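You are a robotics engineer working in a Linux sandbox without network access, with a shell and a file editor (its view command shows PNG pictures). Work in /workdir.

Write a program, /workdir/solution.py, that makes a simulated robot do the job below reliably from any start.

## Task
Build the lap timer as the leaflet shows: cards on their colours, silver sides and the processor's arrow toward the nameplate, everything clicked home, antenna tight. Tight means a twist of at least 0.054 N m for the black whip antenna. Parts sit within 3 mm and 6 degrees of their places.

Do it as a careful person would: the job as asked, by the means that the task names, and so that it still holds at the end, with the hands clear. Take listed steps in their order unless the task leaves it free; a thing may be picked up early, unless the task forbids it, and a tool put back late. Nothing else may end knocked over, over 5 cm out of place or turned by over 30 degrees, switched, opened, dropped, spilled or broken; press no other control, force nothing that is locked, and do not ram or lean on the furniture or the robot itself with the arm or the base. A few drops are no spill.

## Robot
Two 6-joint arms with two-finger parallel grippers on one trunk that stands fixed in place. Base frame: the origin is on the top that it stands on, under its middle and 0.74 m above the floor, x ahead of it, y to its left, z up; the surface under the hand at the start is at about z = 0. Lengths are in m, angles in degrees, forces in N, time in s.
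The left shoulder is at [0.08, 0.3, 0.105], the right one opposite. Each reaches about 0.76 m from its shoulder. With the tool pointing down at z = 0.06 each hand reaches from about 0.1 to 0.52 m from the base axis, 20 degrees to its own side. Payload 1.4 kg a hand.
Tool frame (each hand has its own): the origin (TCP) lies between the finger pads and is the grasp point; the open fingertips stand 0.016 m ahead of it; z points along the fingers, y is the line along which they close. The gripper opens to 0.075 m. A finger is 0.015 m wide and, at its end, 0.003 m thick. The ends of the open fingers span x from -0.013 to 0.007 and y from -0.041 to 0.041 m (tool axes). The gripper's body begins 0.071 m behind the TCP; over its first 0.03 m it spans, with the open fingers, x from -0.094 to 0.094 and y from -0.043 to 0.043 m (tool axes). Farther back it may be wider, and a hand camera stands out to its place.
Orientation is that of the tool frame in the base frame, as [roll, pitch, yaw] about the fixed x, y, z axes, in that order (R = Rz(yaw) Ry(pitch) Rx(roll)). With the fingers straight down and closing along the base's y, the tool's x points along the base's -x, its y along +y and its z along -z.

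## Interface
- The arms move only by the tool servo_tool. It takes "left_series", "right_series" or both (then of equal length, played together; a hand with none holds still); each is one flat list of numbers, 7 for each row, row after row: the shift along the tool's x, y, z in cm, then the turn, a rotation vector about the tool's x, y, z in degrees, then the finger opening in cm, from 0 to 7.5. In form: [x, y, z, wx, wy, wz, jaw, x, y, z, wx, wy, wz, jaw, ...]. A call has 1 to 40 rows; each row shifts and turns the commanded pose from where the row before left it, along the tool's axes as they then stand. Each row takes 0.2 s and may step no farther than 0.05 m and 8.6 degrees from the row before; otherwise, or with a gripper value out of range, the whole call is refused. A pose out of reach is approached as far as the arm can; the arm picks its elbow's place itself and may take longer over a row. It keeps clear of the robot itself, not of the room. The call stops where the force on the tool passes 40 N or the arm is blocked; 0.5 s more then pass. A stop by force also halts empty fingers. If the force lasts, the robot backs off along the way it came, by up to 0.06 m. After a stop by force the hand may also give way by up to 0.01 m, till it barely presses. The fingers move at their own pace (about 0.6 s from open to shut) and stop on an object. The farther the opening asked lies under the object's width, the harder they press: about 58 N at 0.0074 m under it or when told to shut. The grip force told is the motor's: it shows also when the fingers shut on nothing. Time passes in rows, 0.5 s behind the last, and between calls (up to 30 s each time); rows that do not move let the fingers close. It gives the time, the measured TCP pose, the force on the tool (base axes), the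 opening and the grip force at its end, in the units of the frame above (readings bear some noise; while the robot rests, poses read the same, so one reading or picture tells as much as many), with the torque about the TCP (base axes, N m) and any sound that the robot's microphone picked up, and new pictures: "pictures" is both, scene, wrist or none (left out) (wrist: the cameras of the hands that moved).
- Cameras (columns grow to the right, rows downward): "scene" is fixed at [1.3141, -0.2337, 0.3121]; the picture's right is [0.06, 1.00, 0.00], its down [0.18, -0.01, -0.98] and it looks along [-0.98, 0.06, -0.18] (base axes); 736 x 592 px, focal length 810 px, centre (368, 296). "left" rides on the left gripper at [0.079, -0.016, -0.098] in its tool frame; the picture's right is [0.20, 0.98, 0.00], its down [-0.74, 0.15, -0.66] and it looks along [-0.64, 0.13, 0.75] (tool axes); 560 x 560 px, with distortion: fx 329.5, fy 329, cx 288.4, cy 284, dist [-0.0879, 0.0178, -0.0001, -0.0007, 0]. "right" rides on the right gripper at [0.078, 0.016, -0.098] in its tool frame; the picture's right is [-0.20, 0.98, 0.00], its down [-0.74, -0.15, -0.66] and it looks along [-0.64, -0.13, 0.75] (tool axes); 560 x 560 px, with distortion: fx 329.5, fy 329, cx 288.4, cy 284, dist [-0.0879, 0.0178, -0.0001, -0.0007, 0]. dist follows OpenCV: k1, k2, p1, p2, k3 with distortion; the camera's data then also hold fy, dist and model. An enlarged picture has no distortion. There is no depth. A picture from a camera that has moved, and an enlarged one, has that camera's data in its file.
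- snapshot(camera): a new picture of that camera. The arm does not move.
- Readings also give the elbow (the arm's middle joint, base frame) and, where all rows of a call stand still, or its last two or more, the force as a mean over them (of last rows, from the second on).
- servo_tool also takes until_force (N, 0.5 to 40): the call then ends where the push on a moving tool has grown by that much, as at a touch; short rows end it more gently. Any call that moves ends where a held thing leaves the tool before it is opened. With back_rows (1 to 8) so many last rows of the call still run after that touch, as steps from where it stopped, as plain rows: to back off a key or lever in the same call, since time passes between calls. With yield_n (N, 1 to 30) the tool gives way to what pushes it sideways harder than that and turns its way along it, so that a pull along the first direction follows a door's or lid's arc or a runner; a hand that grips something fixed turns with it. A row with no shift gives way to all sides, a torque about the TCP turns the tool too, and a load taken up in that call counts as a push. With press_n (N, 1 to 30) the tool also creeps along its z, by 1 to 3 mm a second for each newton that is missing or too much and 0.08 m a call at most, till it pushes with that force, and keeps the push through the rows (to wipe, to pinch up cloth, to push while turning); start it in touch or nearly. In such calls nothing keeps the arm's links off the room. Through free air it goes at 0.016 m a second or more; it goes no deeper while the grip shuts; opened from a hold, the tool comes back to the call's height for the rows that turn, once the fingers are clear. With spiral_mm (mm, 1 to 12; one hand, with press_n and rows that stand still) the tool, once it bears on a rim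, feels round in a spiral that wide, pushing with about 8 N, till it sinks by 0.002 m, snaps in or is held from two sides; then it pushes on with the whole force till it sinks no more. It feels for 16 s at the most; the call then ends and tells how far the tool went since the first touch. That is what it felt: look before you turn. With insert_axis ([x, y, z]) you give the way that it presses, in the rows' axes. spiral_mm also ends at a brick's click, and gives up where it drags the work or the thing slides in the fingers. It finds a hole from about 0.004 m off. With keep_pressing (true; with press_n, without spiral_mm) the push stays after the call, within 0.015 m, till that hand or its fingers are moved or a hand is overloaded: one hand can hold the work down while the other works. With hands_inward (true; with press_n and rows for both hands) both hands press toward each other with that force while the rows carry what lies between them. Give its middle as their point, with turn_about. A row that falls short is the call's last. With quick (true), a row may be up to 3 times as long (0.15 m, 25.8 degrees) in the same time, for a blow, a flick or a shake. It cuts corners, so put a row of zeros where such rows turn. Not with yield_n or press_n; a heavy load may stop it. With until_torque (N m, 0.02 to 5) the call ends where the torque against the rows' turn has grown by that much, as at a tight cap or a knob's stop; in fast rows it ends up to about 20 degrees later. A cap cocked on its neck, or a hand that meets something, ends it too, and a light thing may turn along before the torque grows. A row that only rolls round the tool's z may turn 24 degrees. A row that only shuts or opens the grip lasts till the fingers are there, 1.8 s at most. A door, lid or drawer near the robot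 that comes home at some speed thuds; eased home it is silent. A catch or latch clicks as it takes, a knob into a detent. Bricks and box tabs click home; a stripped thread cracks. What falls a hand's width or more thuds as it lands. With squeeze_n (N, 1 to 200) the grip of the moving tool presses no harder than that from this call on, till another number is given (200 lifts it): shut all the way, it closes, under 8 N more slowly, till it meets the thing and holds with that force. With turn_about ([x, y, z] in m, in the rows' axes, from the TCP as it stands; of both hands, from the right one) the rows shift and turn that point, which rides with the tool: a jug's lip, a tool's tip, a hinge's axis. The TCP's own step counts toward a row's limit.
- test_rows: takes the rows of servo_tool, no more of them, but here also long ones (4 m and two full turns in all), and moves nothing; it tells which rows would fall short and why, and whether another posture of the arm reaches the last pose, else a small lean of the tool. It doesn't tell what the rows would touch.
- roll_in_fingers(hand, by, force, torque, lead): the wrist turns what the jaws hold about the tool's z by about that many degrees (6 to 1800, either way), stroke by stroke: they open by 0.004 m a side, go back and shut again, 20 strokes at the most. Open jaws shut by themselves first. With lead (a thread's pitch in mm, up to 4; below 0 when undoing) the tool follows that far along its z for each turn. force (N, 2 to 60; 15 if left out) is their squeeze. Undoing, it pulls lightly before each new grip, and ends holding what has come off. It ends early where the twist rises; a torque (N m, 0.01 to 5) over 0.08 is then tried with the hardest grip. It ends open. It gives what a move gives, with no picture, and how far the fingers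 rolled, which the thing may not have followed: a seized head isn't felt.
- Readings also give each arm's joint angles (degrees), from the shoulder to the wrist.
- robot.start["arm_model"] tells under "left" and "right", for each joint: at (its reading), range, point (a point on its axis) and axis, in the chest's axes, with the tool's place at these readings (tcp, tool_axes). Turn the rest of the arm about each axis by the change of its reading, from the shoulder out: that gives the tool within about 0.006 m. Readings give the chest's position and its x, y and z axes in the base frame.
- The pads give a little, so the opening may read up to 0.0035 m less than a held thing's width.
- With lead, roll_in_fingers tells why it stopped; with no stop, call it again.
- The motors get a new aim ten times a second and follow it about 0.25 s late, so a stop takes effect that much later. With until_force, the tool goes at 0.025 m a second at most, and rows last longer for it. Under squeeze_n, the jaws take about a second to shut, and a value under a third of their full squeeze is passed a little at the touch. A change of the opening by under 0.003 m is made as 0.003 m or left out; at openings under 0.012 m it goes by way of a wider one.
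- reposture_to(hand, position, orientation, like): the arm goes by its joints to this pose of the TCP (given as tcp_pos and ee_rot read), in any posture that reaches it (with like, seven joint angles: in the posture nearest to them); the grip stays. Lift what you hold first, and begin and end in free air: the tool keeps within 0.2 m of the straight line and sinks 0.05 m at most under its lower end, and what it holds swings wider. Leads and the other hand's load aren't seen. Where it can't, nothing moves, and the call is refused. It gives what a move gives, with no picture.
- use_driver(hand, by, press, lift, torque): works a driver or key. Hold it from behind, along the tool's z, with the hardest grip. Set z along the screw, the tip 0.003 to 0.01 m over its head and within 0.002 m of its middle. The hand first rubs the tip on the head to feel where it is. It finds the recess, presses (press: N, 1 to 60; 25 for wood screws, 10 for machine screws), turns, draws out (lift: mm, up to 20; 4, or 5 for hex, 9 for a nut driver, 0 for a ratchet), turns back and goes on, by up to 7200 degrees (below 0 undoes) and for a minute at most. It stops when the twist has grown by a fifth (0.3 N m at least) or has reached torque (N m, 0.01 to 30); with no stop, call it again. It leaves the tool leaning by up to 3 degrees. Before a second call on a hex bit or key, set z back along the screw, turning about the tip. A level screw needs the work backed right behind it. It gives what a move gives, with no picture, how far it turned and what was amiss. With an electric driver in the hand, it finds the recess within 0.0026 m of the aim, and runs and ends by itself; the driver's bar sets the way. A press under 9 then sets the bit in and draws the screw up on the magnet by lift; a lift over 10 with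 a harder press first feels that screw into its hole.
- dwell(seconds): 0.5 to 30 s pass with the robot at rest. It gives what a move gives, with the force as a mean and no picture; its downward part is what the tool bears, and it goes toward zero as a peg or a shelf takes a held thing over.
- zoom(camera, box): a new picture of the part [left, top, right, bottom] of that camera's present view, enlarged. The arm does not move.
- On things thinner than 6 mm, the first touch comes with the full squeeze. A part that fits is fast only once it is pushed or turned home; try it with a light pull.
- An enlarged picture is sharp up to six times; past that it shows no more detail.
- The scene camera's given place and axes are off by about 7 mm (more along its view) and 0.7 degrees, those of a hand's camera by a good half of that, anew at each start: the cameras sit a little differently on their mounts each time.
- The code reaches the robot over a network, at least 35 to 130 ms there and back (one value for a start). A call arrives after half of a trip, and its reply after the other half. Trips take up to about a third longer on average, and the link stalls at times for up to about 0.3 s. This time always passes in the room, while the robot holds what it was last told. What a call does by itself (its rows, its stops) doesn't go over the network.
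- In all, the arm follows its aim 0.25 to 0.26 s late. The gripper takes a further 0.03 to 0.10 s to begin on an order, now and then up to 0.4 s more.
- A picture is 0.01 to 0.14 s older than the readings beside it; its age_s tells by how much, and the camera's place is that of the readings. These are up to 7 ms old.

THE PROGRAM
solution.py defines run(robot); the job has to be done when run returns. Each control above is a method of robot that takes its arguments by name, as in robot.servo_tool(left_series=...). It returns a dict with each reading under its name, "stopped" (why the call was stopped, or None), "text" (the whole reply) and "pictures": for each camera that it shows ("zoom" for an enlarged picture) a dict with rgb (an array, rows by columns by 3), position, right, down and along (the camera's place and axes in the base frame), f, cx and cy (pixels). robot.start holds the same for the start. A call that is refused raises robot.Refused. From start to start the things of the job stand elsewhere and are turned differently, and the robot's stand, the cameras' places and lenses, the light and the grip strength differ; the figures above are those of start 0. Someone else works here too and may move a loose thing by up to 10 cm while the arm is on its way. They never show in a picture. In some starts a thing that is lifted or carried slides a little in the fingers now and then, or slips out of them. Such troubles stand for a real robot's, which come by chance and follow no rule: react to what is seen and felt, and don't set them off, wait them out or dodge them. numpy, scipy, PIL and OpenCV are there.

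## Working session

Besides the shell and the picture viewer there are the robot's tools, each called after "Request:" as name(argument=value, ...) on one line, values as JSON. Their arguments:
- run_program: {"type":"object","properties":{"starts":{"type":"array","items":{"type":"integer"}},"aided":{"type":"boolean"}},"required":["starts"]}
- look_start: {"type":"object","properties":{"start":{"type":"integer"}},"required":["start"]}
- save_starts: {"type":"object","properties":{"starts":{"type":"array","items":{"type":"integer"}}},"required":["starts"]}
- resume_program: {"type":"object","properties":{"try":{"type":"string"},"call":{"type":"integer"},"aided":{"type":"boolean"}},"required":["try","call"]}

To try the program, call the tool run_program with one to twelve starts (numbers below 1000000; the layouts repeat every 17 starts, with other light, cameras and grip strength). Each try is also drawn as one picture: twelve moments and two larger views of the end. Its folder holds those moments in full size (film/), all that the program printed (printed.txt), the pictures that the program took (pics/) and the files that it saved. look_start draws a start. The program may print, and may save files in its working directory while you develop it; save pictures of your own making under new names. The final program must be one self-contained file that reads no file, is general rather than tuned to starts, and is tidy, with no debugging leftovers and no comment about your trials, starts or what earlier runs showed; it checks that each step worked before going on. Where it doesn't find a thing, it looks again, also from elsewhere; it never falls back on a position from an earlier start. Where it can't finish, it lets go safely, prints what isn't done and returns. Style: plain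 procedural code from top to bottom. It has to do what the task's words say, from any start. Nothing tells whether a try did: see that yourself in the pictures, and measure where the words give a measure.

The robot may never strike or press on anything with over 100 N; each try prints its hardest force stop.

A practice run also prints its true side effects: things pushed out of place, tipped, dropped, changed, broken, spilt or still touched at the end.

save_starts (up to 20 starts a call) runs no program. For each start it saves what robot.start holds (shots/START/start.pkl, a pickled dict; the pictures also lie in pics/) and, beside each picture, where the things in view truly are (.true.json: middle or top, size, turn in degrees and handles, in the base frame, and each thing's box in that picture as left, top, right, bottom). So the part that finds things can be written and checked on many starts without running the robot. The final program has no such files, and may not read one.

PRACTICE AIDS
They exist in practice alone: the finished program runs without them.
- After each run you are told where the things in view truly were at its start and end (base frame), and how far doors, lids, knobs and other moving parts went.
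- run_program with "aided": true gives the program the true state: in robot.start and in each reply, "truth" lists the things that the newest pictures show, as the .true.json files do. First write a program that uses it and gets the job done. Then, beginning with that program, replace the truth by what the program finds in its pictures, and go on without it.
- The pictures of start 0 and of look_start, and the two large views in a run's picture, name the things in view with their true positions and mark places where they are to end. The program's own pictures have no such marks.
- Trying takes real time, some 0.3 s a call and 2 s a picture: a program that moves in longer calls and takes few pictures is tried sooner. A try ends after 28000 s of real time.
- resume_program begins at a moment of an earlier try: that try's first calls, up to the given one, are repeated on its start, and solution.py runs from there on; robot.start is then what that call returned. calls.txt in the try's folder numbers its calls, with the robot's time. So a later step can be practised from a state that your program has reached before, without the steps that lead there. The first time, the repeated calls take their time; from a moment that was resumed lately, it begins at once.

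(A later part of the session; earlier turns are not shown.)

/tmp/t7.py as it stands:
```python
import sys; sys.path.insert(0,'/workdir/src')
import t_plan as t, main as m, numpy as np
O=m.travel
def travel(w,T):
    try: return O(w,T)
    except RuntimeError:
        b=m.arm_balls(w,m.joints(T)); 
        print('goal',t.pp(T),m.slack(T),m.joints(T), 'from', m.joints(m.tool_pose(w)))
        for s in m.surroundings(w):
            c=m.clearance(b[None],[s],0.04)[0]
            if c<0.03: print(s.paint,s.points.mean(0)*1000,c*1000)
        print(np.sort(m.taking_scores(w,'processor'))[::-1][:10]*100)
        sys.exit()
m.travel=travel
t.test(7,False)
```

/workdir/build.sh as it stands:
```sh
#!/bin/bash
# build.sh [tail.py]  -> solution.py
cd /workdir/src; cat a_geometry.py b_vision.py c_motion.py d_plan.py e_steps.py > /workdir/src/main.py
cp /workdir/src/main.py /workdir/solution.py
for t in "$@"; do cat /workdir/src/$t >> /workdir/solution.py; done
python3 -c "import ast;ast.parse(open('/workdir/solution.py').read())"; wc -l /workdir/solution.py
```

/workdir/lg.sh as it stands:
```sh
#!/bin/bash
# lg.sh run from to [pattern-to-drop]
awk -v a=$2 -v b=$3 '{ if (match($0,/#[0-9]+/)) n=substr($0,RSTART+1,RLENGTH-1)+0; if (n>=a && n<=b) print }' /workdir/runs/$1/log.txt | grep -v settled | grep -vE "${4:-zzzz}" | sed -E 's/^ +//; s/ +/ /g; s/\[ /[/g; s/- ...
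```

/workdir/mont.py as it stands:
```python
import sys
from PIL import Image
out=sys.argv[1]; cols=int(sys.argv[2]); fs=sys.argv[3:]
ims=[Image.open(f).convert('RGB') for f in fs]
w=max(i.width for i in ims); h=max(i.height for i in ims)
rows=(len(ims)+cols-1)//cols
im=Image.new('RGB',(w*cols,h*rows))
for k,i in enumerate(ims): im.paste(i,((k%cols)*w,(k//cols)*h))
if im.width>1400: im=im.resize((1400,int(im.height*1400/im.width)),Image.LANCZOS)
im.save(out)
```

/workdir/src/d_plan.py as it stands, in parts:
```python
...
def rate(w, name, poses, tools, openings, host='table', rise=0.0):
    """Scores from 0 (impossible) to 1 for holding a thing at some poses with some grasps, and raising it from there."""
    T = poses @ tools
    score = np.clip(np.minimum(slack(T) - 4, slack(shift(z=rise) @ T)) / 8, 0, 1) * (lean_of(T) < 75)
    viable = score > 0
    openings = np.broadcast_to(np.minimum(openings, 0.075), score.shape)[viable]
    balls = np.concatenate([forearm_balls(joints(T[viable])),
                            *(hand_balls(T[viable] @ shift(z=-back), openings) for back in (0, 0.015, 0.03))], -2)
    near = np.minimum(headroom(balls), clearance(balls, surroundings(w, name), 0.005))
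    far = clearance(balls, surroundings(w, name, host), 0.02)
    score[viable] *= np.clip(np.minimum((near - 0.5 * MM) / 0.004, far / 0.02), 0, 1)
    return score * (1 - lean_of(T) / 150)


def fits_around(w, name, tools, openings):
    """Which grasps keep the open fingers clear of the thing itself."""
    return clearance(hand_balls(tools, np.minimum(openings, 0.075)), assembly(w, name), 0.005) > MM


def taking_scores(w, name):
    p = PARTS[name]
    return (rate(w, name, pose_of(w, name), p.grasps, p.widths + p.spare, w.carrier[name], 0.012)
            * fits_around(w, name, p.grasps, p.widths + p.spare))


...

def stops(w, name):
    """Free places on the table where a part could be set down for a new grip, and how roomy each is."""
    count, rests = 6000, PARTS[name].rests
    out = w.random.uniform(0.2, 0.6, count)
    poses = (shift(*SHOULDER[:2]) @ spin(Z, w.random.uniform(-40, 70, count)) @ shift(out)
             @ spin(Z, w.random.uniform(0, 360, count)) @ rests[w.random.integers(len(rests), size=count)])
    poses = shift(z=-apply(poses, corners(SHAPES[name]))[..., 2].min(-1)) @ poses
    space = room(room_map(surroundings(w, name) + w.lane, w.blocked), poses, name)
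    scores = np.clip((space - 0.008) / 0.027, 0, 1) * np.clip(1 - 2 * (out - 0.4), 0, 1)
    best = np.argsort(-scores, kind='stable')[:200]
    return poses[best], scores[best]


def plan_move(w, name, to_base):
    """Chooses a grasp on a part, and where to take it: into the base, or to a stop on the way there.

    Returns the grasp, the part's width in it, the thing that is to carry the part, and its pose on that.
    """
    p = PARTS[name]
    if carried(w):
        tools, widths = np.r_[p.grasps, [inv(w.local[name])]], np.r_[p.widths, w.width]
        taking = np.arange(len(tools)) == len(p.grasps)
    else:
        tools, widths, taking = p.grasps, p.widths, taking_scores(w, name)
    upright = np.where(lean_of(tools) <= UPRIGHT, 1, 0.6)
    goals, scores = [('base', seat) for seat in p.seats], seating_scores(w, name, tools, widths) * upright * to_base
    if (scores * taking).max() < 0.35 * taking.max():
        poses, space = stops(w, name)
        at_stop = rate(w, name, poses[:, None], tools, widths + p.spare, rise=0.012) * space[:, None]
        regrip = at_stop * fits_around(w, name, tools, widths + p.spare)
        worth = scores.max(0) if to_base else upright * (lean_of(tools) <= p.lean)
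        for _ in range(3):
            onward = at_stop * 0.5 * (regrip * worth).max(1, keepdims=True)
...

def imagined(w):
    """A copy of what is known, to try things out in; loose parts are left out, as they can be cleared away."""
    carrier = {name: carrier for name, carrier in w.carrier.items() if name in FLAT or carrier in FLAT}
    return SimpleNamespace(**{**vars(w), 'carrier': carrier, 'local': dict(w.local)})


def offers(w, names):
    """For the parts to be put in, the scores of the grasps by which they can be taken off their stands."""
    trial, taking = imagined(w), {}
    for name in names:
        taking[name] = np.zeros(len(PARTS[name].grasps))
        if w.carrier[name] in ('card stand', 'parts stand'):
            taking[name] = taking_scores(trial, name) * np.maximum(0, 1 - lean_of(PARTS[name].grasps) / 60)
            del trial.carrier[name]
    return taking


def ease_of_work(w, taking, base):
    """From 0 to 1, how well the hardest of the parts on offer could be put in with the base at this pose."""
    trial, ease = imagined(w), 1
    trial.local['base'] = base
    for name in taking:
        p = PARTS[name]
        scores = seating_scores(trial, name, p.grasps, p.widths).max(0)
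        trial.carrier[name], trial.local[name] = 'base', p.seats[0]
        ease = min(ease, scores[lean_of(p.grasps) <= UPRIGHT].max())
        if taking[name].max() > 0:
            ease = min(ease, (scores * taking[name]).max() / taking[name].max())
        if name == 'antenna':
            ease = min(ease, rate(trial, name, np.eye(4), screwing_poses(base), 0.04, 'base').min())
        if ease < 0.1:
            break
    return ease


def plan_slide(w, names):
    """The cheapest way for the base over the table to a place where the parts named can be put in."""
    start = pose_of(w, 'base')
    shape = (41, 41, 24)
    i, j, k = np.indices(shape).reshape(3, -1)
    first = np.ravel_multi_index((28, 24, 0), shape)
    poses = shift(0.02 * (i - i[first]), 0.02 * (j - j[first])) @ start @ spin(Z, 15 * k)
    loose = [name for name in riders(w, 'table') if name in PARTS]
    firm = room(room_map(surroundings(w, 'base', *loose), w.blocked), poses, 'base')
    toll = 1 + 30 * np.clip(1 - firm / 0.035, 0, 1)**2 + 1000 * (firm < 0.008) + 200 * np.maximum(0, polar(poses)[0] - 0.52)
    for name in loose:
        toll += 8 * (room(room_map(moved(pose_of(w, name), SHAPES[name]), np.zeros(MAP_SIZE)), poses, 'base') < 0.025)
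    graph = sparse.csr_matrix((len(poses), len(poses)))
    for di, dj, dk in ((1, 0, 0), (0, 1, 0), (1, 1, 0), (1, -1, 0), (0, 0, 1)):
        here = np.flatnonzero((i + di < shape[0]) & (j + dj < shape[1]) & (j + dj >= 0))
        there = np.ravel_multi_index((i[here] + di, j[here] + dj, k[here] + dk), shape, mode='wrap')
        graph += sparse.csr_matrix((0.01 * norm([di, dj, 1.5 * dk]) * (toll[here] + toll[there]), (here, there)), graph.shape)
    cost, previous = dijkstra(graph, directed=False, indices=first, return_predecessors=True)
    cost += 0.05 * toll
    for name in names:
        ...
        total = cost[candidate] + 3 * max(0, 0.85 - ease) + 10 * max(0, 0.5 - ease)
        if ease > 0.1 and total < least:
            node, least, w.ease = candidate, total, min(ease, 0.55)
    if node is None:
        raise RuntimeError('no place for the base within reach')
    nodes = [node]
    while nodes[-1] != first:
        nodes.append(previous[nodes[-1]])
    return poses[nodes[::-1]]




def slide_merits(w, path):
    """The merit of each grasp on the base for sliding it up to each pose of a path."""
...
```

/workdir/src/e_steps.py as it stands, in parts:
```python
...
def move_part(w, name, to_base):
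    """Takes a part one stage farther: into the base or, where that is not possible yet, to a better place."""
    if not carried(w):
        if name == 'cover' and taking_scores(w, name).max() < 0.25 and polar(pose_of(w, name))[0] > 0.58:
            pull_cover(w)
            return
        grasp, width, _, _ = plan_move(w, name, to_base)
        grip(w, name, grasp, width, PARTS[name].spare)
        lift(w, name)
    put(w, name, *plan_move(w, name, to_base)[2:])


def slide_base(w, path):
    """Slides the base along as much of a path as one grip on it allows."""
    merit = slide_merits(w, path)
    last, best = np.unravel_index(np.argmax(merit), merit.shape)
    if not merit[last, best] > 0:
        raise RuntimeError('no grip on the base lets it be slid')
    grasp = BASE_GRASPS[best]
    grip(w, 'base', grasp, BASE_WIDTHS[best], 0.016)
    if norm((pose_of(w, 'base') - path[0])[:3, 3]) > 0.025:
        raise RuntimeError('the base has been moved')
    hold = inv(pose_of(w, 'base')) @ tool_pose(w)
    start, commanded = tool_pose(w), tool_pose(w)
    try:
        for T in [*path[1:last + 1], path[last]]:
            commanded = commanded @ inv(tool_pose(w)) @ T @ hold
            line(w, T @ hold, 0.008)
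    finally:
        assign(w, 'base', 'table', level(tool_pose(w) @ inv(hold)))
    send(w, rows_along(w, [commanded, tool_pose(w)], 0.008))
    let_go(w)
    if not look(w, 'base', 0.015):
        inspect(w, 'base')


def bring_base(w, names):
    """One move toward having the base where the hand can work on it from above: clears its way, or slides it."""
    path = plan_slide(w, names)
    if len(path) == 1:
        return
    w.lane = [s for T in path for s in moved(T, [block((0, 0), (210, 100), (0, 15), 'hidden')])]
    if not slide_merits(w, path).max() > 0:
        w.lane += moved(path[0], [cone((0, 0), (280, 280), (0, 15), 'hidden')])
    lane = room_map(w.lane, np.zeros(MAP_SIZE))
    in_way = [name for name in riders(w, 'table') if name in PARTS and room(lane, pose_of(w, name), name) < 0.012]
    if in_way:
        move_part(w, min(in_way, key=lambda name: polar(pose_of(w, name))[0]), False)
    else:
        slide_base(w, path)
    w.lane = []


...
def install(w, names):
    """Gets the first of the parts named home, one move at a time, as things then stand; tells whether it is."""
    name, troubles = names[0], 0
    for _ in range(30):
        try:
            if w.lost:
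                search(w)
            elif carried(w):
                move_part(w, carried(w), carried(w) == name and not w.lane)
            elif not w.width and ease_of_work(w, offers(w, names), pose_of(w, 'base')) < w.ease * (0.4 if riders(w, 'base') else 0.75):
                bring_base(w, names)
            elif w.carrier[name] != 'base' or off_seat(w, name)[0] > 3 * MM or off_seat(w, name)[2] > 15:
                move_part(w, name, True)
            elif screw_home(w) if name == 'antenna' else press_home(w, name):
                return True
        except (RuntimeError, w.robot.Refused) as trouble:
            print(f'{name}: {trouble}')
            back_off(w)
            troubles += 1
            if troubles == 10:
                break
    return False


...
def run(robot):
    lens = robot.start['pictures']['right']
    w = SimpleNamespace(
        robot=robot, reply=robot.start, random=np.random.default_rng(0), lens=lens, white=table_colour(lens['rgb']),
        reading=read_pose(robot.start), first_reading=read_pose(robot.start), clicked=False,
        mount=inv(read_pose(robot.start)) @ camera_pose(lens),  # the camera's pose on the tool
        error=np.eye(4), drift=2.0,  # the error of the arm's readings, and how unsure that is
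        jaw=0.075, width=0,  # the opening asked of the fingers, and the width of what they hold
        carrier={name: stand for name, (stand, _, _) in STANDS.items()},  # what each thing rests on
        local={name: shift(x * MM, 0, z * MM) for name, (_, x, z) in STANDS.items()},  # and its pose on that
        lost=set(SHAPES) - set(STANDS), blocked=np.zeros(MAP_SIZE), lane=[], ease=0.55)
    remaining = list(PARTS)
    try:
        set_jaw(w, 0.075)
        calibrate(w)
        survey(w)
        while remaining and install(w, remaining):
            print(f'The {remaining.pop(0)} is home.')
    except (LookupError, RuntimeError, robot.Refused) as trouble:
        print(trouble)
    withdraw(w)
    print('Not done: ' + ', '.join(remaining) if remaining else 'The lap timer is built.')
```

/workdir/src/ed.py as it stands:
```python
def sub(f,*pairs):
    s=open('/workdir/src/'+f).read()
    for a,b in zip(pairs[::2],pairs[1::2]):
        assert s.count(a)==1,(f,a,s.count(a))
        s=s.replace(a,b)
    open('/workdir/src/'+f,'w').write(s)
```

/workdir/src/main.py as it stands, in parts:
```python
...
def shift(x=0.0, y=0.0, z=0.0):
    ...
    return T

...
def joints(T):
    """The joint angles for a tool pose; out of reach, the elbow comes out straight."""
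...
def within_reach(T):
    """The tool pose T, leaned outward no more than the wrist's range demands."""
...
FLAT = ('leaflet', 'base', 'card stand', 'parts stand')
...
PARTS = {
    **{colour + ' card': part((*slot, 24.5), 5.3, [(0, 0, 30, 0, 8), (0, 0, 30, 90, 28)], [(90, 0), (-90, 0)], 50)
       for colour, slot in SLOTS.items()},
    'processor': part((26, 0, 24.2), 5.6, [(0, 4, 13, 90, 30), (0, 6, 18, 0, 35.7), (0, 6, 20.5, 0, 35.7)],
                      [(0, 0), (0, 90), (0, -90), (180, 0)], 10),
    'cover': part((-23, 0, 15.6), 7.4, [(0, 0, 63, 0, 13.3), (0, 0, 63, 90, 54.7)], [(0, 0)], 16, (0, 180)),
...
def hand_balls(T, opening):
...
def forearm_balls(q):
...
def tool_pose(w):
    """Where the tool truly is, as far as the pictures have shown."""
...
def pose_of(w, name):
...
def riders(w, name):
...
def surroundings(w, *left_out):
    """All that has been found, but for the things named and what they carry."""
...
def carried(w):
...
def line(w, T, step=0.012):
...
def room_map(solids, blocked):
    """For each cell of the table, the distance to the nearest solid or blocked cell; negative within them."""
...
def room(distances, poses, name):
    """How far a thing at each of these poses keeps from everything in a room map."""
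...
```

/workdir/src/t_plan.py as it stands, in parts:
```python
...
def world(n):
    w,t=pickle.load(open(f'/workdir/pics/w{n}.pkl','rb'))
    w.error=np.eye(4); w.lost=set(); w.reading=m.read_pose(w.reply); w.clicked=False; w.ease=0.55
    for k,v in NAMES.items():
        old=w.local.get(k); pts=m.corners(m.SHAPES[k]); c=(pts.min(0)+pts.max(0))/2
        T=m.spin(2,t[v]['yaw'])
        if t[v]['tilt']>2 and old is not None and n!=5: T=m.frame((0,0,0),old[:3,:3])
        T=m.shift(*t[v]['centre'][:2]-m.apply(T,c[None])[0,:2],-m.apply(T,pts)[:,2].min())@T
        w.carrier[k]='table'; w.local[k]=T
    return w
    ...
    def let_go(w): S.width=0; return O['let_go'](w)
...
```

```bash
cd /workdir/src; cat > /tmp/e1.py <<'E'
import sys; sys.path.insert(0,'/workdir/src')
from ed import sub
sub('d_plan.py',
"for back in (0, 0.015, 0.03))], -2)","for back in (0, 0.02, 0.045))], -2)",
"""    scores = np.clip((space - 0.008) / 0.027, 0, 1) * np.clip(1 - 2 * (out - 0.4), 0, 1)
""","""    scores = np.interp(space, (0.008, 0.035, 0.08), (0, 0.8, 1)) * np.clip(1 - 2 * (out - 0.4), 0, 1)
    for other in set(loose_parts(w)) - {name}:
        scores *= np.interp(norm((poses - pose_of(w, other))[:, :2, 3], axis=1), (0.08, 0.18), (0.3, 1))
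""",
"""def stops(w, name):""","""def loose_parts(w):
    return [name for name in riders(w, 'table') if name in PARTS]


def stops(w, name):""",
"""    loose = [name for name in riders(w, 'table') if name in PARTS]
    firm = room(room_map(surroundings(w, 'base', *loose), w.blocked), poses, 'base')""",
"""    firm = room(room_map(surroundings(w, 'base', *loose_parts(w)), w.blocked), poses, 'base')""",
"    for name in loose:\n","    for name in loose_parts(w):\n",
"""        tools, widths, taking = p.grasps, p.widths, taking_scores(w, name)
""","""        tools, widths, taking = p.grasps, p.widths, varied(w, taking_scores(w, name))
""",
"""def fits_around(""","""def varied(w, scores):
    \"\"\"Shuffles scores the more, the more often the present part has given trouble, so that other ways get tried.\"\"\"
    return scores * w.random.uniform(size=scores.shape[-1])**(max(0, w.troubles - 1) / 4)


def fits_around(""",
"""    return poses[nodes[::-1]]




def""","""    return poses[nodes[::-1]]


def""")
sub('e_steps.py',
"    in_way = [name for name in riders(w, 'table') if name in PARTS and room(lane, pose_of(w, name), name) < 0.012]",
"    in_way = [name for name in loose_parts(w) if room(lane, pose_of(w, name), name) < 0.012]",
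"    merit = slide_merits(w, path)\n","    merit = varied(w, slide_merits(w, path))\n",
"""    try:
        if carried(w):
            line(w, within_reach(shift(z=0.02) @ tool_pose(w)), 0.006)
        else:
            let_go(w)
""","""    try:
        if tool_pose(w)[2, 3] > 0.15:
            return
        if carried(w):
            line(w, within_reach(shift(z=0.02) @ tool_pose(w)), 0.006)
        else:
            let_go(w)
""",
"    name, troubles = names[0], 0\n","    name, w.troubles = names[0], 0\n",
"""            troubles += 1
            if troubles == 10:""","""            w.troubles += 1
            if w.troubles == 10:""",
"lane=[], ease=0.55)","lane=[], ease=0.55, troubles=0)")
E
python3 /tmp/e1.py; sed -i 's/w.ease=0.55$/w.ease=0.55; w.troubles=0/' t_plan.py; cd ..; ./build.sh dbg.py; cd src; (OMP_NUM_THREADS=1 python3 t_plan.py q 0 1 2 3 4 5 6 7 > /tmp/a.txt 2>&1 &  OMP_NUM_THREADS=1 python3 t_plan.py q 8 9 10 11 12 13 15 16 > /tmp/b.txt 2>&1; wait); cat /tmp/a.txt /tmp/b.txt | cut -c1-700
```

```text
1533 /workdir/solution.py
0 left [] 9s calls 275 rows 1482 pics 101 slack (3.8, 'grip base')
    put processor lean0 w30 table(270,-273,0 h-166 s0 r212); slide 10 (485,-108,0 h91 s0 r466)->(405,-288,0 h91 s0 r345) goal (405,-288,0 h91 s0 r345); put cover lean45 w13 table(511,-102,0 h136 s0 r493); put cover lean15 w13 base
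1 left [] 6s calls 282 rows 1625 pics 104 slack (4.5, 'put log stick')
    slide 10 (567,-139,0 h69 s0 r532)->(407,-299,0 h84 s0 r347) goal (407,-299,0 h84 s0 r347); put processor lean30 w36 table(422,-111,0 h-11 s0 r408); pull (767,-158,0 h-23 s0 r721); pull (726,-167,0 h-23 s0 r679); pull (684,-175,0 h-23 s0 r637); put cover lean53 w13 table(434,-79,0 h34 s0 r435)
2 left [] 5s calls 298 rows 1696 pics 107 slack (3.4, 'put cover')
    slide 20 (556,-188,0 h-95 s0 r508)->(396,-208,0 h100 s0 r348) goal (396,-208,0 h100 s0 r348); pull (732,-14,0 h-179 s0 r730); pull (694,-31,0 h-179 s0 r688); put cover lean60 w13 table(582,-234,0 h119 s0 r526); put cover lean23 w55 table(540,-195,0 h104 s0 r491); put cover lean15 w55 base
3 left [] 16s calls 245 rows 1312 pics 95 slack (5.9, 'put cover')
    slide 4 (277,-200,0 h-179 s0 r239)->(317,-180,0 h166 s0 r284) goal (317,-180,0 h166 s0 r284); put yellow card lean15 w8 base; put log stick lean22 w9 base; put antenna lean45 w10 base
4 left [] 6s calls 284 rows 1655 pics 101 slack (4.1, 'grip cover')
    slide 14 (552,-232,0 h-110 s0 r497)->(372,-312,0 h-170 s0 r312) goal (372,-312,0 h-170 s0 r312); put processor lean15 w30 table(173,-87,0 h-175 s0 r241); pull (733,-138,0 h-49 s0 r692); pull (692,-148,0 h-49 s0 r650); put cover lean52 w55 table(167,-69,0 h-51 s0 r254)
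5 left [] 5s calls 265 rows 1374 pics 92 slack (4.8, 'put log stick')
    slide 17 (475,-76,0 h76 s0 r472)->(335,-296,0 h16 s0 r275) goal (335,-296,0 h16 s0 r275); pull (701,-62,0 h-135 s0 r684); put cover lean60 w13 table(453,-112,0 h134 s0 r435)
6 left [] 4s calls 274 rows 1520 pics 104 slack (3.1, 'grip processor')
    slide 9 (451,-111,0 h-47 s0 r434)->(371,-191,0 h-107 s0 r330) goal (371,-191,0 h-107 s0 r330); put yellow card lean23 w8 base; pull (722,36,0 h175 s0 r742); pull (684,17,0 h175 s0 r700); pull (647,-2,0 h175 s0 r658); put cover lean60 w13 table(515,-254,0 h-114 s0 r457)
7 left ['processor', 'cover', 'log stick', 'antenna'] 11s calls 151 rows 718 pics 46 slack (3.8, 'grip processor')
    put cover lean15 w13 table(206,100,0 h-79 s0 r425); slide 22 (745,-85,0 h45 s0 r718)->(365,-325,0 h45 s0 r306) goal (365,-325,0 h45 s0 r306); !!processor: there is no free way for the hand; !!processor: there is no free way for the hand; !!processor: there is no free way for the hand; !!processor: there is no free way for the hand; !!processor: there is no free way for the hand; !!processor: there is no free way for the hand; !!processor: there is no free way for the hand; !!processor: there is no free way for the hand; !!processor: there is no free way for the hand; !!processor: there is no free way for the hand
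8 left [] 8s calls 280 rows 1468 pics 95 slack (3.4, 'put log stick')
    put processor lean0 w30 table(230,127,0 h71 s0 r460); put cover lean22 w13 table(136,-107,0 h148 s0 r208); slide 22 (494,46,0 h-5 s0 r555)->(354,-294,0 h40 s0 r294) goal (354,-294,0 h40 s0 r294)
9 left [] 5s calls 274 rows 1725 pics 98 slack (3.7, 'grip antenna')
    slide 14 (506,-45,0 h180 s0 r514)->(366,-245,0 h180 s0 r311) goal (366,-245,0 h180 s0 r311); pull (730,1,0 h-99 s0 r734); pull (691,-16,0 h-99 s0 r692); pull (653,-34,0 h-99 s0 r650); put cover lean60 w55 table(423,-61,0 h-48 s0 r435)
10 left [] 7s calls 286 rows 1659 pics 95 slack (4.8, 'put cover')
    put processor lean0 w36 table(228,-48,0 h-11 s0 r303); slide 27 (467,31,0 h10 s0 r525)->(367,-249,0 h-140 s0 r311) goal (367,-249,0 h-140 s0 r311); put cover lean60 w55 table(279,-17,0 h22 s0 r358)
11 left [] 18s calls 247 rows 1294 pics 101 slack (3.2, 'put red card')
    slide 3 (288,-185,0 h-114 s0 r255)->(308,-185,0 h-99 s0 r273) goal (308,-185,0 h-99 s0 r273); put red card lean15 w28 base; put blue card lean45 w8 base; put log stick lean23 w9 base; put antenna lean45 w10 base
12 left [] 12s calls 284 rows 1631 pics 99 slack (3.4, 'put processor')
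    slide 21 (539,-25,0 h88 s0 r552)->(459,-105,0 h-167 s0 r444) goal (379,-185,0 h-92 s0 r339); slide 10 (459,-105,0 h-167 s0 r444)->(379,-185,0 h-92 s0 r339) goal (379,-185,0 h-92 s0 r339); pull (719,-110,0 h63 s0 r686); pull (678,-121,0 h63 s0 r644); put cover lean60 w55 table(239,-4,0 h167 s0 r346)
13 left [] 4s calls 256 rows 1470 pics 89 slack (3.3, 'grip cover')
    slide 13 (457,16,0 h-174 s0 r507)->(297,-104,0 h-159 s0 r308) goal (297,-104,0 h-159 s0 r308); put cover lean53 w55 table(491,-291,0 h18 s0 r432)
15 left [] 5s calls 278 rows 1467 pics 101 slack (3.5, 'put log stick')
    slide 9 (499,-143,0 h45 s0 r466)->(359,-303,0 h45 s0 r299) goal (359,-303,0 h45 s0 r299); put processor lean45 w36 table(463,-375,0 h-90 s0 r410); pull (700,-66,0 h164 s0 r681); pull (660,-81,0 h164 s0 r639); put cover lean53 w13 table(465,-129,0 h164 s0 r440)
16 left [] 5s calls 260 rows 1378 pics 95 slack (3.9, 'grip cover')
    slide 12 (518,-217,0 h7 s0 r465)->(338,-297,0 h37 s0 r278) goal (338,-297,0 h37 s0 r278); pull (723,-82,0 h-104 s0 r698); pull (683,-95,0 h-104 s0 r656); put cover lean60 w55 table(459,-87,0 h-63 s0 r452)
```

```bash
cd /workdir/src; OMP_NUM_THREADS=1 python3 /tmp/t7.py; cat t_map.py
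```

```text
goal (96,80,66 h166 s165 r382) 16.448624428741326 [ 84.6  25.8  85.   71.6 104.8  98.9] from [-10.7   7.4 100.7  72.   90.  -55.7]
hidden [ -0.  -0. 350.] -4.9292072903726964
black [108.2  77.5  15.1] 29.826501742544185
[18.6  0.   0.   0.   0.   0.   0.   0.   0.   0. ]
import sys,cv2,numpy as np,main as m,t_plan
ims=[]
for n in map(int,sys.argv[1:]):
    w=t_plan.world(n)
    im=np.dstack([w.blocked*255,(m.room_map(m.surroundings(w),np.zeros(m.MAP_SIZE))<0)*255,0*w.blocked]).astype(np.uint8)
    c=m.cells(m.SHOULDER); 
    for r in (0.2,0.4,0.6): cv2.circle(im,(int(c[1]),int(c[0])),int(r/m.CELL),(0,0,160),1)
    im=np.ascontiguousarray(im[::-1,::-1]); cv2.putText(im,str(n),(5,20),0,0.7,(255,255,255),2); cv2.rectangle(im,(0,0),(259,219),(255,255,255)); ims.append(im)
while len(ims)%4: ims.append(ims[0]*0)
cv2.imwrite('/workdir/pics/maps.png',np.vstack([np.hstack(ims[i:i+4]) for i in range(0,len(ims),4)]))
```

```bash
cd /workdir/src; cat > /tmp/e1.py <<'E'
import sys; sys.path.insert(0,'/workdir/src')
from ed import sub
sub('d_plan.py',
"""    balls = np.concatenate([forearm_balls(joints(T[viable])),
                            *(hand_balls(T[viable] @ shift(z=-back), openings) for back in (0, 0.02, 0.045))], -2)
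""","""    approach = [T[viable] @ shift(z=-back) for back in (0, 0.02, 0.045)]
    balls = np.concatenate([forearm_balls(joints(approach[-1])), *(hand_balls(at, openings) for at in approach)], -2)
""",
'''def imagined(w):
    """A copy of what is known, to try things out in; loose parts are left out, as they can be cleared away."""
    carrier = {name: carrier for name, carrier in w.carrier.items() if name in FLAT or carrier in FLAT}
    return SimpleNamespace(**{**vars(w), 'carrier': carrier, 'local': dict(w.local)})
''','''def without(w, *names):
    """A copy of what is known, to try things out in, with some parts left out."""
    carrier = {name: carrier for name, carrier in w.carrier.items() if name not in names}
    return SimpleNamespace(**{**vars(w), 'carrier': carrier, 'local': dict(w.local)})


def hindrance(w, name):
    """The loose part that keeps the hand from taking this one, if there is any."""
    score = taking_scores(w, name).max()
    for other in loose_parts(w):
        if other != name and score < 0.3 and taking_scores(without(w, other), name).max() > 2 * score + 0.1:
            return other
    return None
''',
"    trial, taking = imagined(w), {}","    trial, taking = without(w, *loose_parts(w), carried(w)), {}",
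"    trial, ease = imagined(w), 1","    trial, ease = without(w, *loose_parts(w), carried(w)), 1")
sub('e_steps.py',
"""    if not carried(w):
        if name == 'cover' and""","""    if not carried(w):
        if hindrance(w, name):
            name, to_base = hindrance(w, name), False
        if name == 'cover' and""")
E
python3 /tmp/e1.py; cd ..; ./build.sh dbg.py; cd src; (OMP_NUM_THREADS=1 python3 t_plan.py q 0 1 2 3 4 5 6 7 > /tmp/a.txt 2>&1 &  OMP_NUM_THREADS=1 python3 t_plan.py q 8 9 10 11 12 13 15 16 > /tmp/b.txt 2>&1; wait); cat /tmp/a.txt /tmp/b.txt | grep -A1 -E "^7|left \['" | cut -c1-700;  cat /tmp/a.txt /tmp/b.txt | grep left | cut -c1-60
```

```text
1544 /workdir/solution.py
7 left [] 6s calls 291 rows 1496 pics 101 slack (3.0, 'put log stick')
    put cover lean15 w13 table(206,100,0 h-79 s0 r425); slide 22 (745,-85,0 h45 s0 r718)->(365,-325,0 h45 s0 r306) goal (365,-325,0 h45 s0 r306); put cover lean7 w55 table(491,-124,0 h-94 s0 r466); put cover lean15 w13 base
0 left [] 8s calls 275 rows 1482 pics 101 slack (3.8, 'grip 
1 left [] 6s calls 282 rows 1625 pics 104 slack (4.5, 'put l
2 left [] 5s calls 298 rows 1696 pics 107 slack (3.4, 'put c
3 left [] 16s calls 245 rows 1312 pics 95 slack (5.9, 'put c
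4 left [] 6s calls 284 rows 1655 pics 101 slack (4.1, 'grip 
5 left [] 5s calls 265 rows 1374 pics 92 slack (4.8, 'put lo
6 left [] 6s calls 293 rows 1622 pics 110 slack (3.1, 'grip 
7 left [] 6s calls 291 rows 1496 pics 101 slack (3.0, 'put l
8 left [] 9s calls 280 rows 1468 pics 95 slack (3.4, 'put lo
9 left [] 5s calls 274 rows 1725 pics 98 slack (3.7, 'grip a
10 left [] 7s calls 286 rows 1659 pics 95 slack (4.8, 'put c
11 left [] 22s calls 247 rows 1294 pics 101 slack (3.2, 'put
12 left [] 12s calls 284 rows 1631 pics 99 slack (3.4, 'put 
13 left [] 4s calls 256 rows 1470 pics 89 slack (3.3, 'grip 
15 left [] 6s calls 278 rows 1467 pics 101 slack (3.5, 'put 
16 left [] 4s calls 260 rows 1378 pics 95 slack (3.9, 'grip 
```

Request:
run_program(starts=[1,2,3,4,5,6], aided=true)

```text
start 1: the program ran to its end; ended at 383 s after 330 calls; force stops 0; side effects: none; picture: runs/025_start1/film.png
truly, at the start (base frame, m): timer base middle [0.567, -0.139, 0.015], turned 69.0 degrees; red receiver card middle [0.216, -0.172, 0.025], turned 11.0 degrees; blue receiver card middle [0.314, -0.154, 0.025], turned 11.0 degrees; green receiver card middle [0.265, -0.163, 0.025], turned 11.0 degrees; yellow receiver card middle [0.167, -0.181, 0.025], turned 11.0 degrees; purple processor board middle [0.355, -0.043, 0.014], turned -40.0 degrees; clear cover middle [0.808, -0.15, 0.035], turned -23.0 degrees; orange log stick middle [0.26, 0.0, 0.03], turned -1.0 degrees; black whip antenna middle [0.197, 0.001, 0.059], turned 89.0 degrees; leaflet middle [0.51, 0.166, 0.133], turned 1.0 degrees; receiver stand middle [0.24, -0.167, 0.007], turned 11.0 degrees; small parts stand middle [0.265, 0.0, 0.009], turned -1.0 degrees
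truly, at the end (base frame, m): timer base middle [0.383, -0.3, 0.015], turned 70.0 degrees; red receiver card middle [0.341, -0.359, 0.042], turned 70.0 degrees; blue receiver card middle [0.357, -0.315, 0.042], turned 70.0 degrees; green receiver card middle [0.377, -0.372, 0.042], turned 70.0 degrees; yellow receiver card middle [0.393, -0.329, 0.042], turned 70.0 degrees; purple processor board middle [0.392, -0.275, 0.034], turned 70.0 degrees; clear cover middle [0.808, -0.15, 0.035], turned -23.0 degrees; orange log stick middle [0.26, 0.0, 0.03], turned -1.0 degrees; black whip antenna middle [0.197, 0.001, 0.059], turned 89.0 degrees; leaflet middle [0.51, 0.166, 0.133], turned 1.0 degrees; receiver stand middle [0.239, -0.167, 0.007], turned 10.0 degrees; small parts stand middle [0.265, 0.0, 0.009], turned -1.0 degrees
[126] The red card is home.
[165] The blue card is home.
[200] The yellow card is home.
[239] The green card is home.
[244] processor: the processor is not where it was
[317] The processor is home.
[322] cover: the cover is out of reach
[325] cover: the cover is out of reach
[328] cover: the cover is out of reach
[328] cover: the cover is out of reach
[328] cover: the cover is out of reach
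[328] cover: the cover is out of reach
[328] cover: the cover is out of reach
[328] cover: the cover is out of reach
[328] cover: the cover is out of reach
[328] cover: the cover is out of reach
[330] Not done: cover, log stick, antenna
calls 330 cpu 43

start 2: the program ran to its end; ended at 379 s after 356 calls; force stops 0; side effects: none; picture: runs/025_start2/film.png
truly, at the start (base frame, m): timer base middle [0.556, -0.188, 0.015], turned -95.0 degrees; red receiver card middle [0.22, -0.141, 0.025], turned -38.0 degrees; blue receiver card middle [0.298, -0.203, 0.025], turned -38.0 degrees; green receiver card middle [0.259, -0.172, 0.025], turned -38.0 degrees; yellow receiver card middle [0.18, -0.11, 0.025], turned -38.0 degrees; purple processor board middle [0.131, 0.009, 0.01], turned -78.0 degrees; clear cover middle [0.771, 0.002, 0.035], turned -179.0 degrees; orange log stick middle [0.309, 0.014, 0.03], turned -4.0 degrees; black whip antenna middle [0.246, 0.019, 0.059], turned 87.0 degrees; leaflet middle [0.407, 0.19, 0.133], turned 12.0 degrees; receiver stand middle [0.239, -0.156, 0.007], turned -38.0 degrees; small parts stand middle [0.314, 0.014, 0.009], turned -4.0 degrees
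truly, at the end (base frame, m): timer base middle [0.398, -0.265, 0.015], turned -110.0 degrees; red receiver card middle [0.44, -0.205, 0.042], turned -110.0 degrees; blue receiver card middle [0.424, -0.249, 0.042], turned -110.0 degrees; green receiver card middle [0.404, -0.192, 0.042], turned -110.0 degrees; yellow receiver card middle [0.388, -0.235, 0.042], turned -110.0 degrees; purple processor board middle [0.389, -0.289, 0.034], turned -110.0 degrees; clear cover middle [0.771, 0.002, 0.035], turned -179.0 degrees; orange log stick middle [0.309, 0.014, 0.03], turned -4.0 degrees; black whip antenna middle [0.246, 0.019, 0.059], turned 87.0 degrees; leaflet middle [0.407, 0.19, 0.133], turned 12.0 degrees; receiver stand middle [0.239, -0.157, 0.007], turned -38.0 degrees; small parts stand middle [0.314, 0.014, 0.009], turned -4.0 degrees
[125] The red card is home.
[163] The blue card is home.
[203] The yellow card is home.
[240] The green card is home.
[348] The processor is home.
[348] cover: no way to move the cover
[351] cover: no way to move the cover
[354] cover: no way to move the cover
[354] cover: no way to move the cover
[354] cover: no way to move the cover
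[354] cover: no way to move the cover
[354] cover: no way to move the cover
[354] cover: no way to move the cover
[354] cover: no way to move the cover
[354] cover: no way to move the cover
[356] Not done: cover, log stick, antenna
calls 356 cpu 46

start 3: the program ran to its end; ended at 386 s after 370 calls; force stops 0; side effects: none; picture: runs/025_start3/film.png
truly, at the start (base frame, m): timer base middle [0.277, -0.2, 0.015], turned -179.0 degrees; red receiver card middle [0.149, 0.066, 0.025], turned -65.0 degrees; blue receiver card middle [0.192, -0.025, 0.025], turned -65.0 degrees; green receiver card middle [0.17, 0.02, 0.025], turned -65.0 degrees; yellow receiver card middle [0.128, 0.111, 0.025], turned -65.0 degrees; purple processor board middle [0.396, -0.082, 0.01], turned -161.0 degrees; clear cover middle [0.196, -0.448, 0.035], turned -84.0 degrees; orange log stick middle [0.319, 0.134, 0.03], turned -86.0 degrees; black whip antenna middle [0.314, 0.197, 0.059], turned 4.0 degrees; small parts stand middle [0.319, 0.129, 0.009], turned -86.0 degrees; leaflet middle [0.552, -0.126, 0.133], turned -85.0 degrees; receiver stand middle [0.16, 0.043, 0.007], turned -65.0 degrees; wire reel middle [0.63, -0.62, 0.013], turned -10.0 degrees
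truly, at the end (base frame, m): timer base middle [0.277, -0.2, 0.015], turned -179.0 degrees; red receiver card middle [0.347, -0.217, 0.042], turned -179.0 degrees; blue receiver card middle [0.301, -0.218, 0.042], turned -179.0 degrees; green receiver card middle [0.347, -0.179, 0.042], turned -179.0 degrees; yellow receiver card middle [0.301, -0.18, 0.042], turned -179.0 degrees; purple processor board middle [0.251, -0.2, 0.034], turned -179.0 degrees; clear cover middle [0.3, -0.199, 0.051], turned 1.0 degrees; orange log stick middle [0.186, -0.176, 0.045], turned -179.0 degrees; black whip antenna middle [0.314, 0.197, 0.059], turned 4.0 degrees; small parts stand middle [0.319, 0.129, 0.009], turned -86.0 degrees; receiver stand middle [0.16, 0.043, 0.007], turned -65.0 degrees; leaflet middle [0.552, -0.126, 0.133], turned -85.0 degrees
[92] The red card is home.
[138] The blue card is home.
[182] The yellow card is home.
[228] The green card is home.
[269] The processor is home.
[313] The cover is home.
[351] log stick: the log stick is not where it was
[368] log stick: no way to move the log stick
[368] log stick: no way to move the log stick
[368] log stick: no way to move the log stick
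[368] log stick: no way to move the log stick
[368] log stick: no way to move the log stick
[368] log stick: no way to move the log stick
[368] log stick: no way to move the log stick
[368] log stick: no way to move the log stick
[368] log stick: no way to move the log stick
[370] Not done: log stick, antenna
calls 370 cpu 52

start 4: the program ran to its end; ended at 777 s after 619 calls; force stops 0; side effects: none; picture: runs/025_start4/film.png
truly, at the start (base frame, m): timer base middle [0.552, -0.232, 0.015], turned -110.0 degrees; red receiver card middle [0.275, -0.204, 0.025], turned 2.0 degrees; blue receiver card middle [0.375, -0.201, 0.025], turned 2.0 degrees; green receiver card middle [0.325, -0.202, 0.025], turned 2.0 degrees; yellow receiver card middle [0.225, -0.205, 0.025], turned 2.0 degrees; purple processor board middle [0.506, -0.057, 0.01], turned 84.0 degrees; clear cover middle [0.774, -0.128, 0.035], turned -49.0 degrees; orange log stick middle [0.33, -0.011, 0.03], turned -12.0 degrees; black whip antenna middle [0.268, 0.003, 0.059], turned 78.0 degrees; receiver stand middle [0.3, -0.203, 0.007], turned 2.0 degrees; hex driver middle [0.126, 0.48, 0.009], turned -179.0 degrees; hex driver middle [0.126, 0.52, 0.009], turned 180.0 degrees; hex driver middle [0.126, 0.56, 0.009], turned 180.0 degrees; leaflet middle [0.53, 0.229, 0.133], turned -2.0 degrees; small parts stand middle [0.334, -0.012, 0.009], turned -12.0 degrees
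truly, at the end (base frame, m): timer base middle [0.37, -0.338, 0.015], turned -166.0 degrees; red receiver card middle [0.443, -0.34, 0.042], turned -166.0 degrees; blue receiver card middle [0.398, -0.351, 0.043], turned -166.0 degrees; green receiver card middle [0.433, -0.303, 0.043], turned -166.0 degrees; yellow receiver card middle [0.389, -0.314, 0.043], turned -166.0 degrees; purple processor board middle [0.345, -0.345, 0.034], turned -166.0 degrees; clear cover middle [0.392, -0.333, 0.051], turned -166.0 degrees; orange log stick middle [0.285, -0.333, 0.04], turned -166.0 degrees; black whip antenna middle [0.297, -0.381, 0.072], turned -78.0 degrees; hex driver middle [0.126, 0.48, 0.009], turned -179.0 degrees; hex driver middle [0.126, 0.52, 0.009], turned 180.0 degrees; hex driver middle [0.126, 0.56, 0.009], turned 180.0 degrees; receiver stand middle [0.3, -0.203, 0.007], turned 2.0 degrees; leaflet middle [0.53, 0.229, 0.133], turned -2.0 degrees; small parts stand middle [0.334, -0.012, 0.009], turned -12.0 degrees
truly, parts that move: electric screwdriver chuck turns from 0 (shut) to 360 (open) degrees: -0 at the start, -0 to -0 on the way, -0 at the end
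[123] The red card is home.
[171] The blue card is home.
[210] The yellow card is home.
[253] The green card is home.
[322] The processor is home.
[356] cover: the fingers have lost their hold
[433] The cover is home.
[473] The log stick is home.
[616] The antenna is home.
[619] The lap timer is built.
calls 619 cpu 77

start 5: the program ran to its end; ended at 462 s after 378 calls; force stops 0; side effects: none; picture: runs/025_start5/film.png
truly, at the start (base frame, m): timer base middle [0.475, -0.076, 0.015], turned 76.0 degrees; red receiver card middle [0.221, -0.184, 0.025], turned 13.0 degrees; blue receiver card middle [0.319, -0.161, 0.025], turned 13.0 degrees; green receiver card middle [0.27, -0.172, 0.025], turned 13.0 degrees; yellow receiver card middle [0.173, -0.196, 0.025], turned 13.0 degrees; purple processor board middle [0.292, 0.028, 0.013], turned 138.0 degrees; clear cover middle [0.74, -0.047, 0.035], turned -135.0 degrees; orange log stick middle [0.21, 0.002, 0.03], turned -19.0 degrees; black whip antenna middle [0.151, 0.022, 0.059], turned 71.0 degrees; receiver stand middle [0.246, -0.178, 0.007], turned 13.0 degrees; hex driver middle [0.126, 0.48, 0.009], turned -179.0 degrees; hex driver middle [0.126, 0.52, 0.009], turned 180.0 degrees; leaflet middle [0.618, 0.217, 0.133], turned -12.0 degrees; hex driver middle [0.126, 0.56, 0.009], turned 180.0 degrees; small parts stand middle [0.215, 0.001, 0.009], turned -19.0 degrees
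truly, at the end (base frame, m): timer base middle [0.371, -0.31, 0.015], turned 165.0 degrees; red receiver card middle [0.433, -0.347, 0.043], turned 165.0 degrees; blue receiver card middle [0.389, -0.335, 0.043], turned 165.0 degrees; green receiver card middle [0.443, -0.31, 0.043], turned 165.0 degrees; yellow receiver card middle [0.399, -0.298, 0.043], turned 164.0 degrees; purple processor board middle [0.346, -0.303, 0.034], turned 164.0 degrees; clear cover middle [0.74, -0.047, 0.035], turned -135.0 degrees; orange log stick middle [0.205, 0.005, 0.03], turned -18.0 degrees; black whip antenna middle [0.145, 0.024, 0.059], turned 73.0 degrees; receiver stand middle [0.243, -0.179, 0.007], turned 13.0 degrees; hex driver middle [0.126, 0.48, 0.009], turned -179.0 degrees; hex driver middle [0.126, 0.52, 0.009], turned 180.0 degrees; leaflet middle [0.618, 0.217, 0.133], turned -12.0 degrees; hex driver middle [0.126, 0.56, 0.009], turned 180.0 degrees; small parts stand middle [0.21, 0.003, 0.009], turned -18.0 degrees
truly, parts that move: electric screwdriver chuck turns from 0 (shut) to 360 (open) degrees: -0 at the start, -0 to -0 on the way, -0 at the end
[128] red card: the red card has not clicked
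[150] The red card is home.
[190] The blue card is home.
[238] The yellow card is home.
[291] The green card is home.
[370] The processor is home.
[370] cover: the cover is out of reach
[373] cover: the cover is out of reach
[376] cover: the cover is out of reach
[376] cover: the cover is out of reach
[376] cover: the cover is out of reach
[376] cover: the cover is out of reach
[376] cover: the cover is out of reach
[376] cover: the cover is out of reach
[376] cover: the cover is out of reach
[376] cover: the cover is out of reach
[378] Not done: cover, log stick, antenna
calls 378 cpu 43

start 6: the program ran to its end; ended at 541 s after 485 calls; force stops 0; side effects: lt rx yellow is still touched; picture: runs/025_start6/film.png
truly, at the start (base frame, m): timer base middle [0.451, -0.111, 0.015], turned -47.0 degrees; red receiver card middle [0.183, -0.078, 0.025], turned -18.0 degrees; blue receiver card middle [0.278, -0.109, 0.025], turned -18.0 degrees; green receiver card middle [0.23, -0.093, 0.025], turned -18.0 degrees; yellow receiver card middle [0.135, -0.062, 0.025], turned -18.0 degrees; purple processor board middle [0.218, 0.195, 0.01], turned 99.0 degrees; clear cover middle [0.759, 0.055, 0.035], turned 175.0 degrees; orange log stick middle [0.188, 0.028, 0.03], turned -6.0 degrees; black whip antenna middle [0.126, 0.035, 0.059], turned 84.0 degrees; leaflet middle [0.545, 0.274, 0.133], turned 10.0 degrees; receiver stand middle [0.206, -0.086, 0.007], turned -18.0 degrees; small parts stand middle [0.193, 0.028, 0.009], turned -6.0 degrees
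truly, at the end (base frame, m): timer base middle [0.385, -0.251, 0.015], turned -90.0 degrees; red receiver card middle [0.405, -0.181, 0.042], turned -90.0 degrees; blue receiver card middle [0.404, -0.227, 0.042], turned -90.0 degrees; green receiver card middle [0.23, -0.094, 0.025], turned -18.0 degrees; yellow receiver card middle [0.369, -0.227, 0.131], turned -92.0 degrees; purple processor board middle [0.218, 0.195, 0.01], turned 99.0 degrees; clear cover middle [0.759, 0.055, 0.035], turned 175.0 degrees; orange log stick middle [0.188, 0.028, 0.03], turned -6.0 degrees; black whip antenna middle [0.126, 0.035, 0.059], turned 84.0 degrees; receiver stand middle [0.206, -0.086, 0.007], turned -18.0 degrees; leaflet middle [0.545, 0.274, 0.133], turned 10.0 degrees; small parts stand middle [0.193, 0.028, 0.009], turned -6.0 degrees
truly, parts that move: electric screwdriver chuck turns from 0 (shut) to 360 (open) degrees: -0 at the start, -0 to -0 on the way, -0 at the end
[54] red card: the base is not where it was
[136] The red card is home.
[174] The blue card is home.
[236] yellow card: the yellow card has not clicked
[269] yellow card: the yellow card has not clicked
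[303] yellow card: the yellow card has not clicked
[335] yellow card: the yellow card has not clicked
[360] yellow card: the yellow card has not clicked
[391] yellow card: the yellow card has not clicked
[414] yellow card: the yellow card has not clicked
[448] yellow card: the yellow card has not clicked
[476] yellow card: cannot see how the yellow card sits in the fingers
[483] yellow card: cannot see how the yellow card sits in the fingers
[484] while withdrawing: no way to move the yellow card
[485] while withdrawing: no way to move the yellow card
[485] while withdrawing: no way to move the yellow card
[485] Not done: yellow card, green card, processor, cover, log stick, antenna
calls 485 cpu 68
```

```bash
cd /workdir; for r in 1 2 5; do echo == $r; grep -E "cover|^ *error|calibrate" runs/025_start$r/log.txt | grep -v PRINT | grep -vE "^ *>" | head -12 | cut -c1-200; done; ./lg.sh 025_start1 317 326
```

```text
== 1
calibrate 0.794392523364486 [ 2.7 -2.5  3.2 -0.  -0.   0.1]
  #28 find cover q 0.92 0.88 0.28 0.33 FOUND (798,-139,0 h158 s0) | err [-9.7 11.1  0.3] yaw -178.8 tilt 0.3/0
  error [ 4.1  7.8 -9.6  0.9 -1.8  0.4] blocked 26204
    #322 look cover d5 dr1.00 q 0.40 0.58 OK [-7.5  4.   4.6  0.3 -1.  -0.8] | err [-6.8  8.6  1.6] yaw -179.2 tilt 1.1/0
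== 2
calibrate 0.5234375 [-2.9  1.1  0.5 -0.1  0.   0.1]
  #26 find cover q 0.00 0.00 0.00 0.00 0.70 0.23 0.39 0.00 FOUND (299,124,0 h14 s0) | err [-471.8  121.7    0.4] yaw -166.9 tilt 0.3/0
  error [ 0.9  6.6  0.3 -1.   0.1 -0. ] blocked 26114
== 5
calibrate 0.8412698412698413 [-3.   1.5  4.6  0.1 -0.  -0.1]
  #31 find cover q 0.70 0.61 0.48 0.73 FOUND (493,202,5 h-5 s3) | err [-244.8  248.2    5. ] yaw 130.4 tilt 3.4/0
  error [ 3.6  4.9 12.4 -3.3  3.4  1.5] blocked 24867
#317 look processor d2 dr0.15 q 0.89 OK [0.4 0.1 -0.9 0.1 0.9 -0.2] | inbase est [26.2 0 33.5] true [26.6 0.1 34 ] yaw -0.2/0.0 tilt 0.8/0
PRINT The processor is home.
>move_part ('cover', True) @317
>pull_cover 
>travel (728,-154,103 h102 s124) 
#318 t362 2r [-1.1 -0.6 -32.2 5.1 -3.2 -0.1] j0 -> (390,-274,104 h-109 s176) g0.0 F[2.4 0.7 -0.6] Mz0.07 sl18 
#319 t368 25r [-244.3 111.7 96 -12 -40.5 146.3] j0 -> (687,-169,196 h104 s121) g0.0 F[-1.3 -0.1 1.4] Mz-0.01 sl31 
#320 t369 3r [-5.9 -55.1 86.3 4.5 0.1 0 ] j0 -> (731,-163,102 h104 s126) g0.0 F[6.8 1.3 1.4] Mz0.04 sl22 
#321 t370 2r [1.3 0.4 -2.3 0 -0.1 -0.2] j0 -> (731,-163,99 h104 s126) g0.0 F[-7.5 -1 -1.4] Mz0.01 sl23 
#322 look cover d5 dr1.00 q 0.40 0.58 OK [-7.5 4 4.6 0.3 -1 -0.8] | err [-6.8 8.6 1.6] yaw -179.2 tilt 1.1/0
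PRINT cover: the cover is out of reach
>back_off 
>let_go 
#323 t371 1r [0 0 0 0 0 0] j14 -> (731,-163,99 h104 s126) g14.0 F[1.7 0.1 1.2] Mz0.01 sl23 
#324 t372 4r [0.4 -0.6 -18 0 0 0 ] j14 -> (715,-165,109 h104 s126) g14.0 F[10.5 2.2 0.1] Mz0.00 sl31 
#325 t374 3r [0.6 9.3 -19 0 0 0 ] j14 -> (707,-167,130 h104 s125) g14.0 F[2.8 -0.3 0.2] Mz-0.02 sl31 
>move_part ('cover', True) @325
>pull_cover 
PRINT cover: the cover is out of reach
>back_off 
>let_go 
#326 t375 1r [0 0 0 0 0 0] j28 -> (706,-167,128 h104 s126) g27.9 F[-1.6 -0.2 -1 ] Mz0.01 sl31 
```

```bash
cd /workdir; ls runs/025_start2/v00[0-4]*cover* runs/025_start5/v00[0-4]*cover*; python3 mont.py pics/m.png 3 $(ls runs/025_start2/v00[0-4]*cover* runs/025_start5/v00[0-4]*cover* runs/025_start1/v0322*); ./lg.sh 025_start2 0 40 | grep -E "find|look" | cut -c1-150
```

```text
runs/025_start2/v0026_fcover.jpg
runs/025_start5/v0031_fcover.jpg
#6 find base q 0.12 0.11 0.18 0.09 
#8 find card stand q 0.03 0.08 0.06 0.04 0.03 0.08 0.05 0.08 
#9 find leaflet q 0.00 0.06 0.06 0.08 
#13 find base q 0.74 0.34 0.38 0.72 FOUND (554,-173,0 h-92 s0) | err [-2.2 14.7 -0.1] yaw 2.6 tilt 0.0/0
#15 find card stand q 0.37 0.32 0.37 0.07 0.88 0.87 0.42 0.16 FOUND (236,-156,0 h-36 s0) | err [-2.9 0.3 -0.7] yaw 2.4 tilt 0.0/0
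#16 find parts stand q 0.88 0.88 0.50 0.88 FOUND (303,17,0 h-1 s0) | err [-11.1 2.7 0 ] yaw 2.9 tilt 0.0/0
#17 find leaflet q 0.76 0.76 0.74 0.31 FOUND (387,198,0 h14 s0) | err [-19.6 7.8 -0.5] yaw 2.2 tilt 0.0/0
#20 look parts stand d4 dr1.00 q 0.89 OK [3 6.3 2.5 0.7 0 -0.2] | err [-10.3 4.1 0 ] yaw 2.8 tilt 0.0/0
#21 look card stand d4 dr0.15 q 0.91 OK [0.3 1.4 0.8 -0.2 0 0.1] | err [-1.6 1.7 -0.7] yaw 2.5 tilt 0.0/0
#22 look base d4 dr0.15 q 0.76 OK [-2.3 2.7 -1.7 -0.2 -0.1 0.3] | err [0.9 16.7 -0.1] yaw 2.9 tilt 0.0/0
#24 find processor q 0.90 0.51 0.17 0.43 FOUND (122,8,0 h-76 s1) | err [-8.9 -1 0.2] yaw 2.5 tilt 0.6/0
#26 find cover q 0.00 0.00 0.00 0.00 0.70 0.23 0.39 0.00 FOUND (299,124,0 h14 s0) | err [-471.8 121.7 0.4] yaw -166.9 tilt 0.3/0
#29 look parts stand d4 dr1.00 q 0.90 OK [1.9 6.2 4 0.6 0 0.2] | err [-9.5 5.2 0 ] yaw 2.7 tilt 0.0/0
#30 look card stand d4 dr0.15 q 0.94 OK [-0.4 0.7 0.7 -0.1 0 -0.2] | err [-1.5 2.6 -0.7] yaw 2.3 tilt 0.0/0
#31 look leaflet d4 dr0.15 q 0.71 0.72 OK [2 0 0.2 0 0 0 ] | err [-17.9 8.2 -0.5] yaw 2.2 tilt 0.0/0
#36 look parts stand d4 dr1.00 q 0.89 OK [10.5 -3.4 0 -0.4 -0.9 -0.6] | err [-7.6 5 0 ] yaw 2.5 tilt 0.0/0
#37 look leaflet d4 dr0.15 q 0.65 0.66 OK [3 -1.1 0.2 0 0 -0.4] | err [-14.7 8 -0.5] yaw 1.9 tilt 0.0/0
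```

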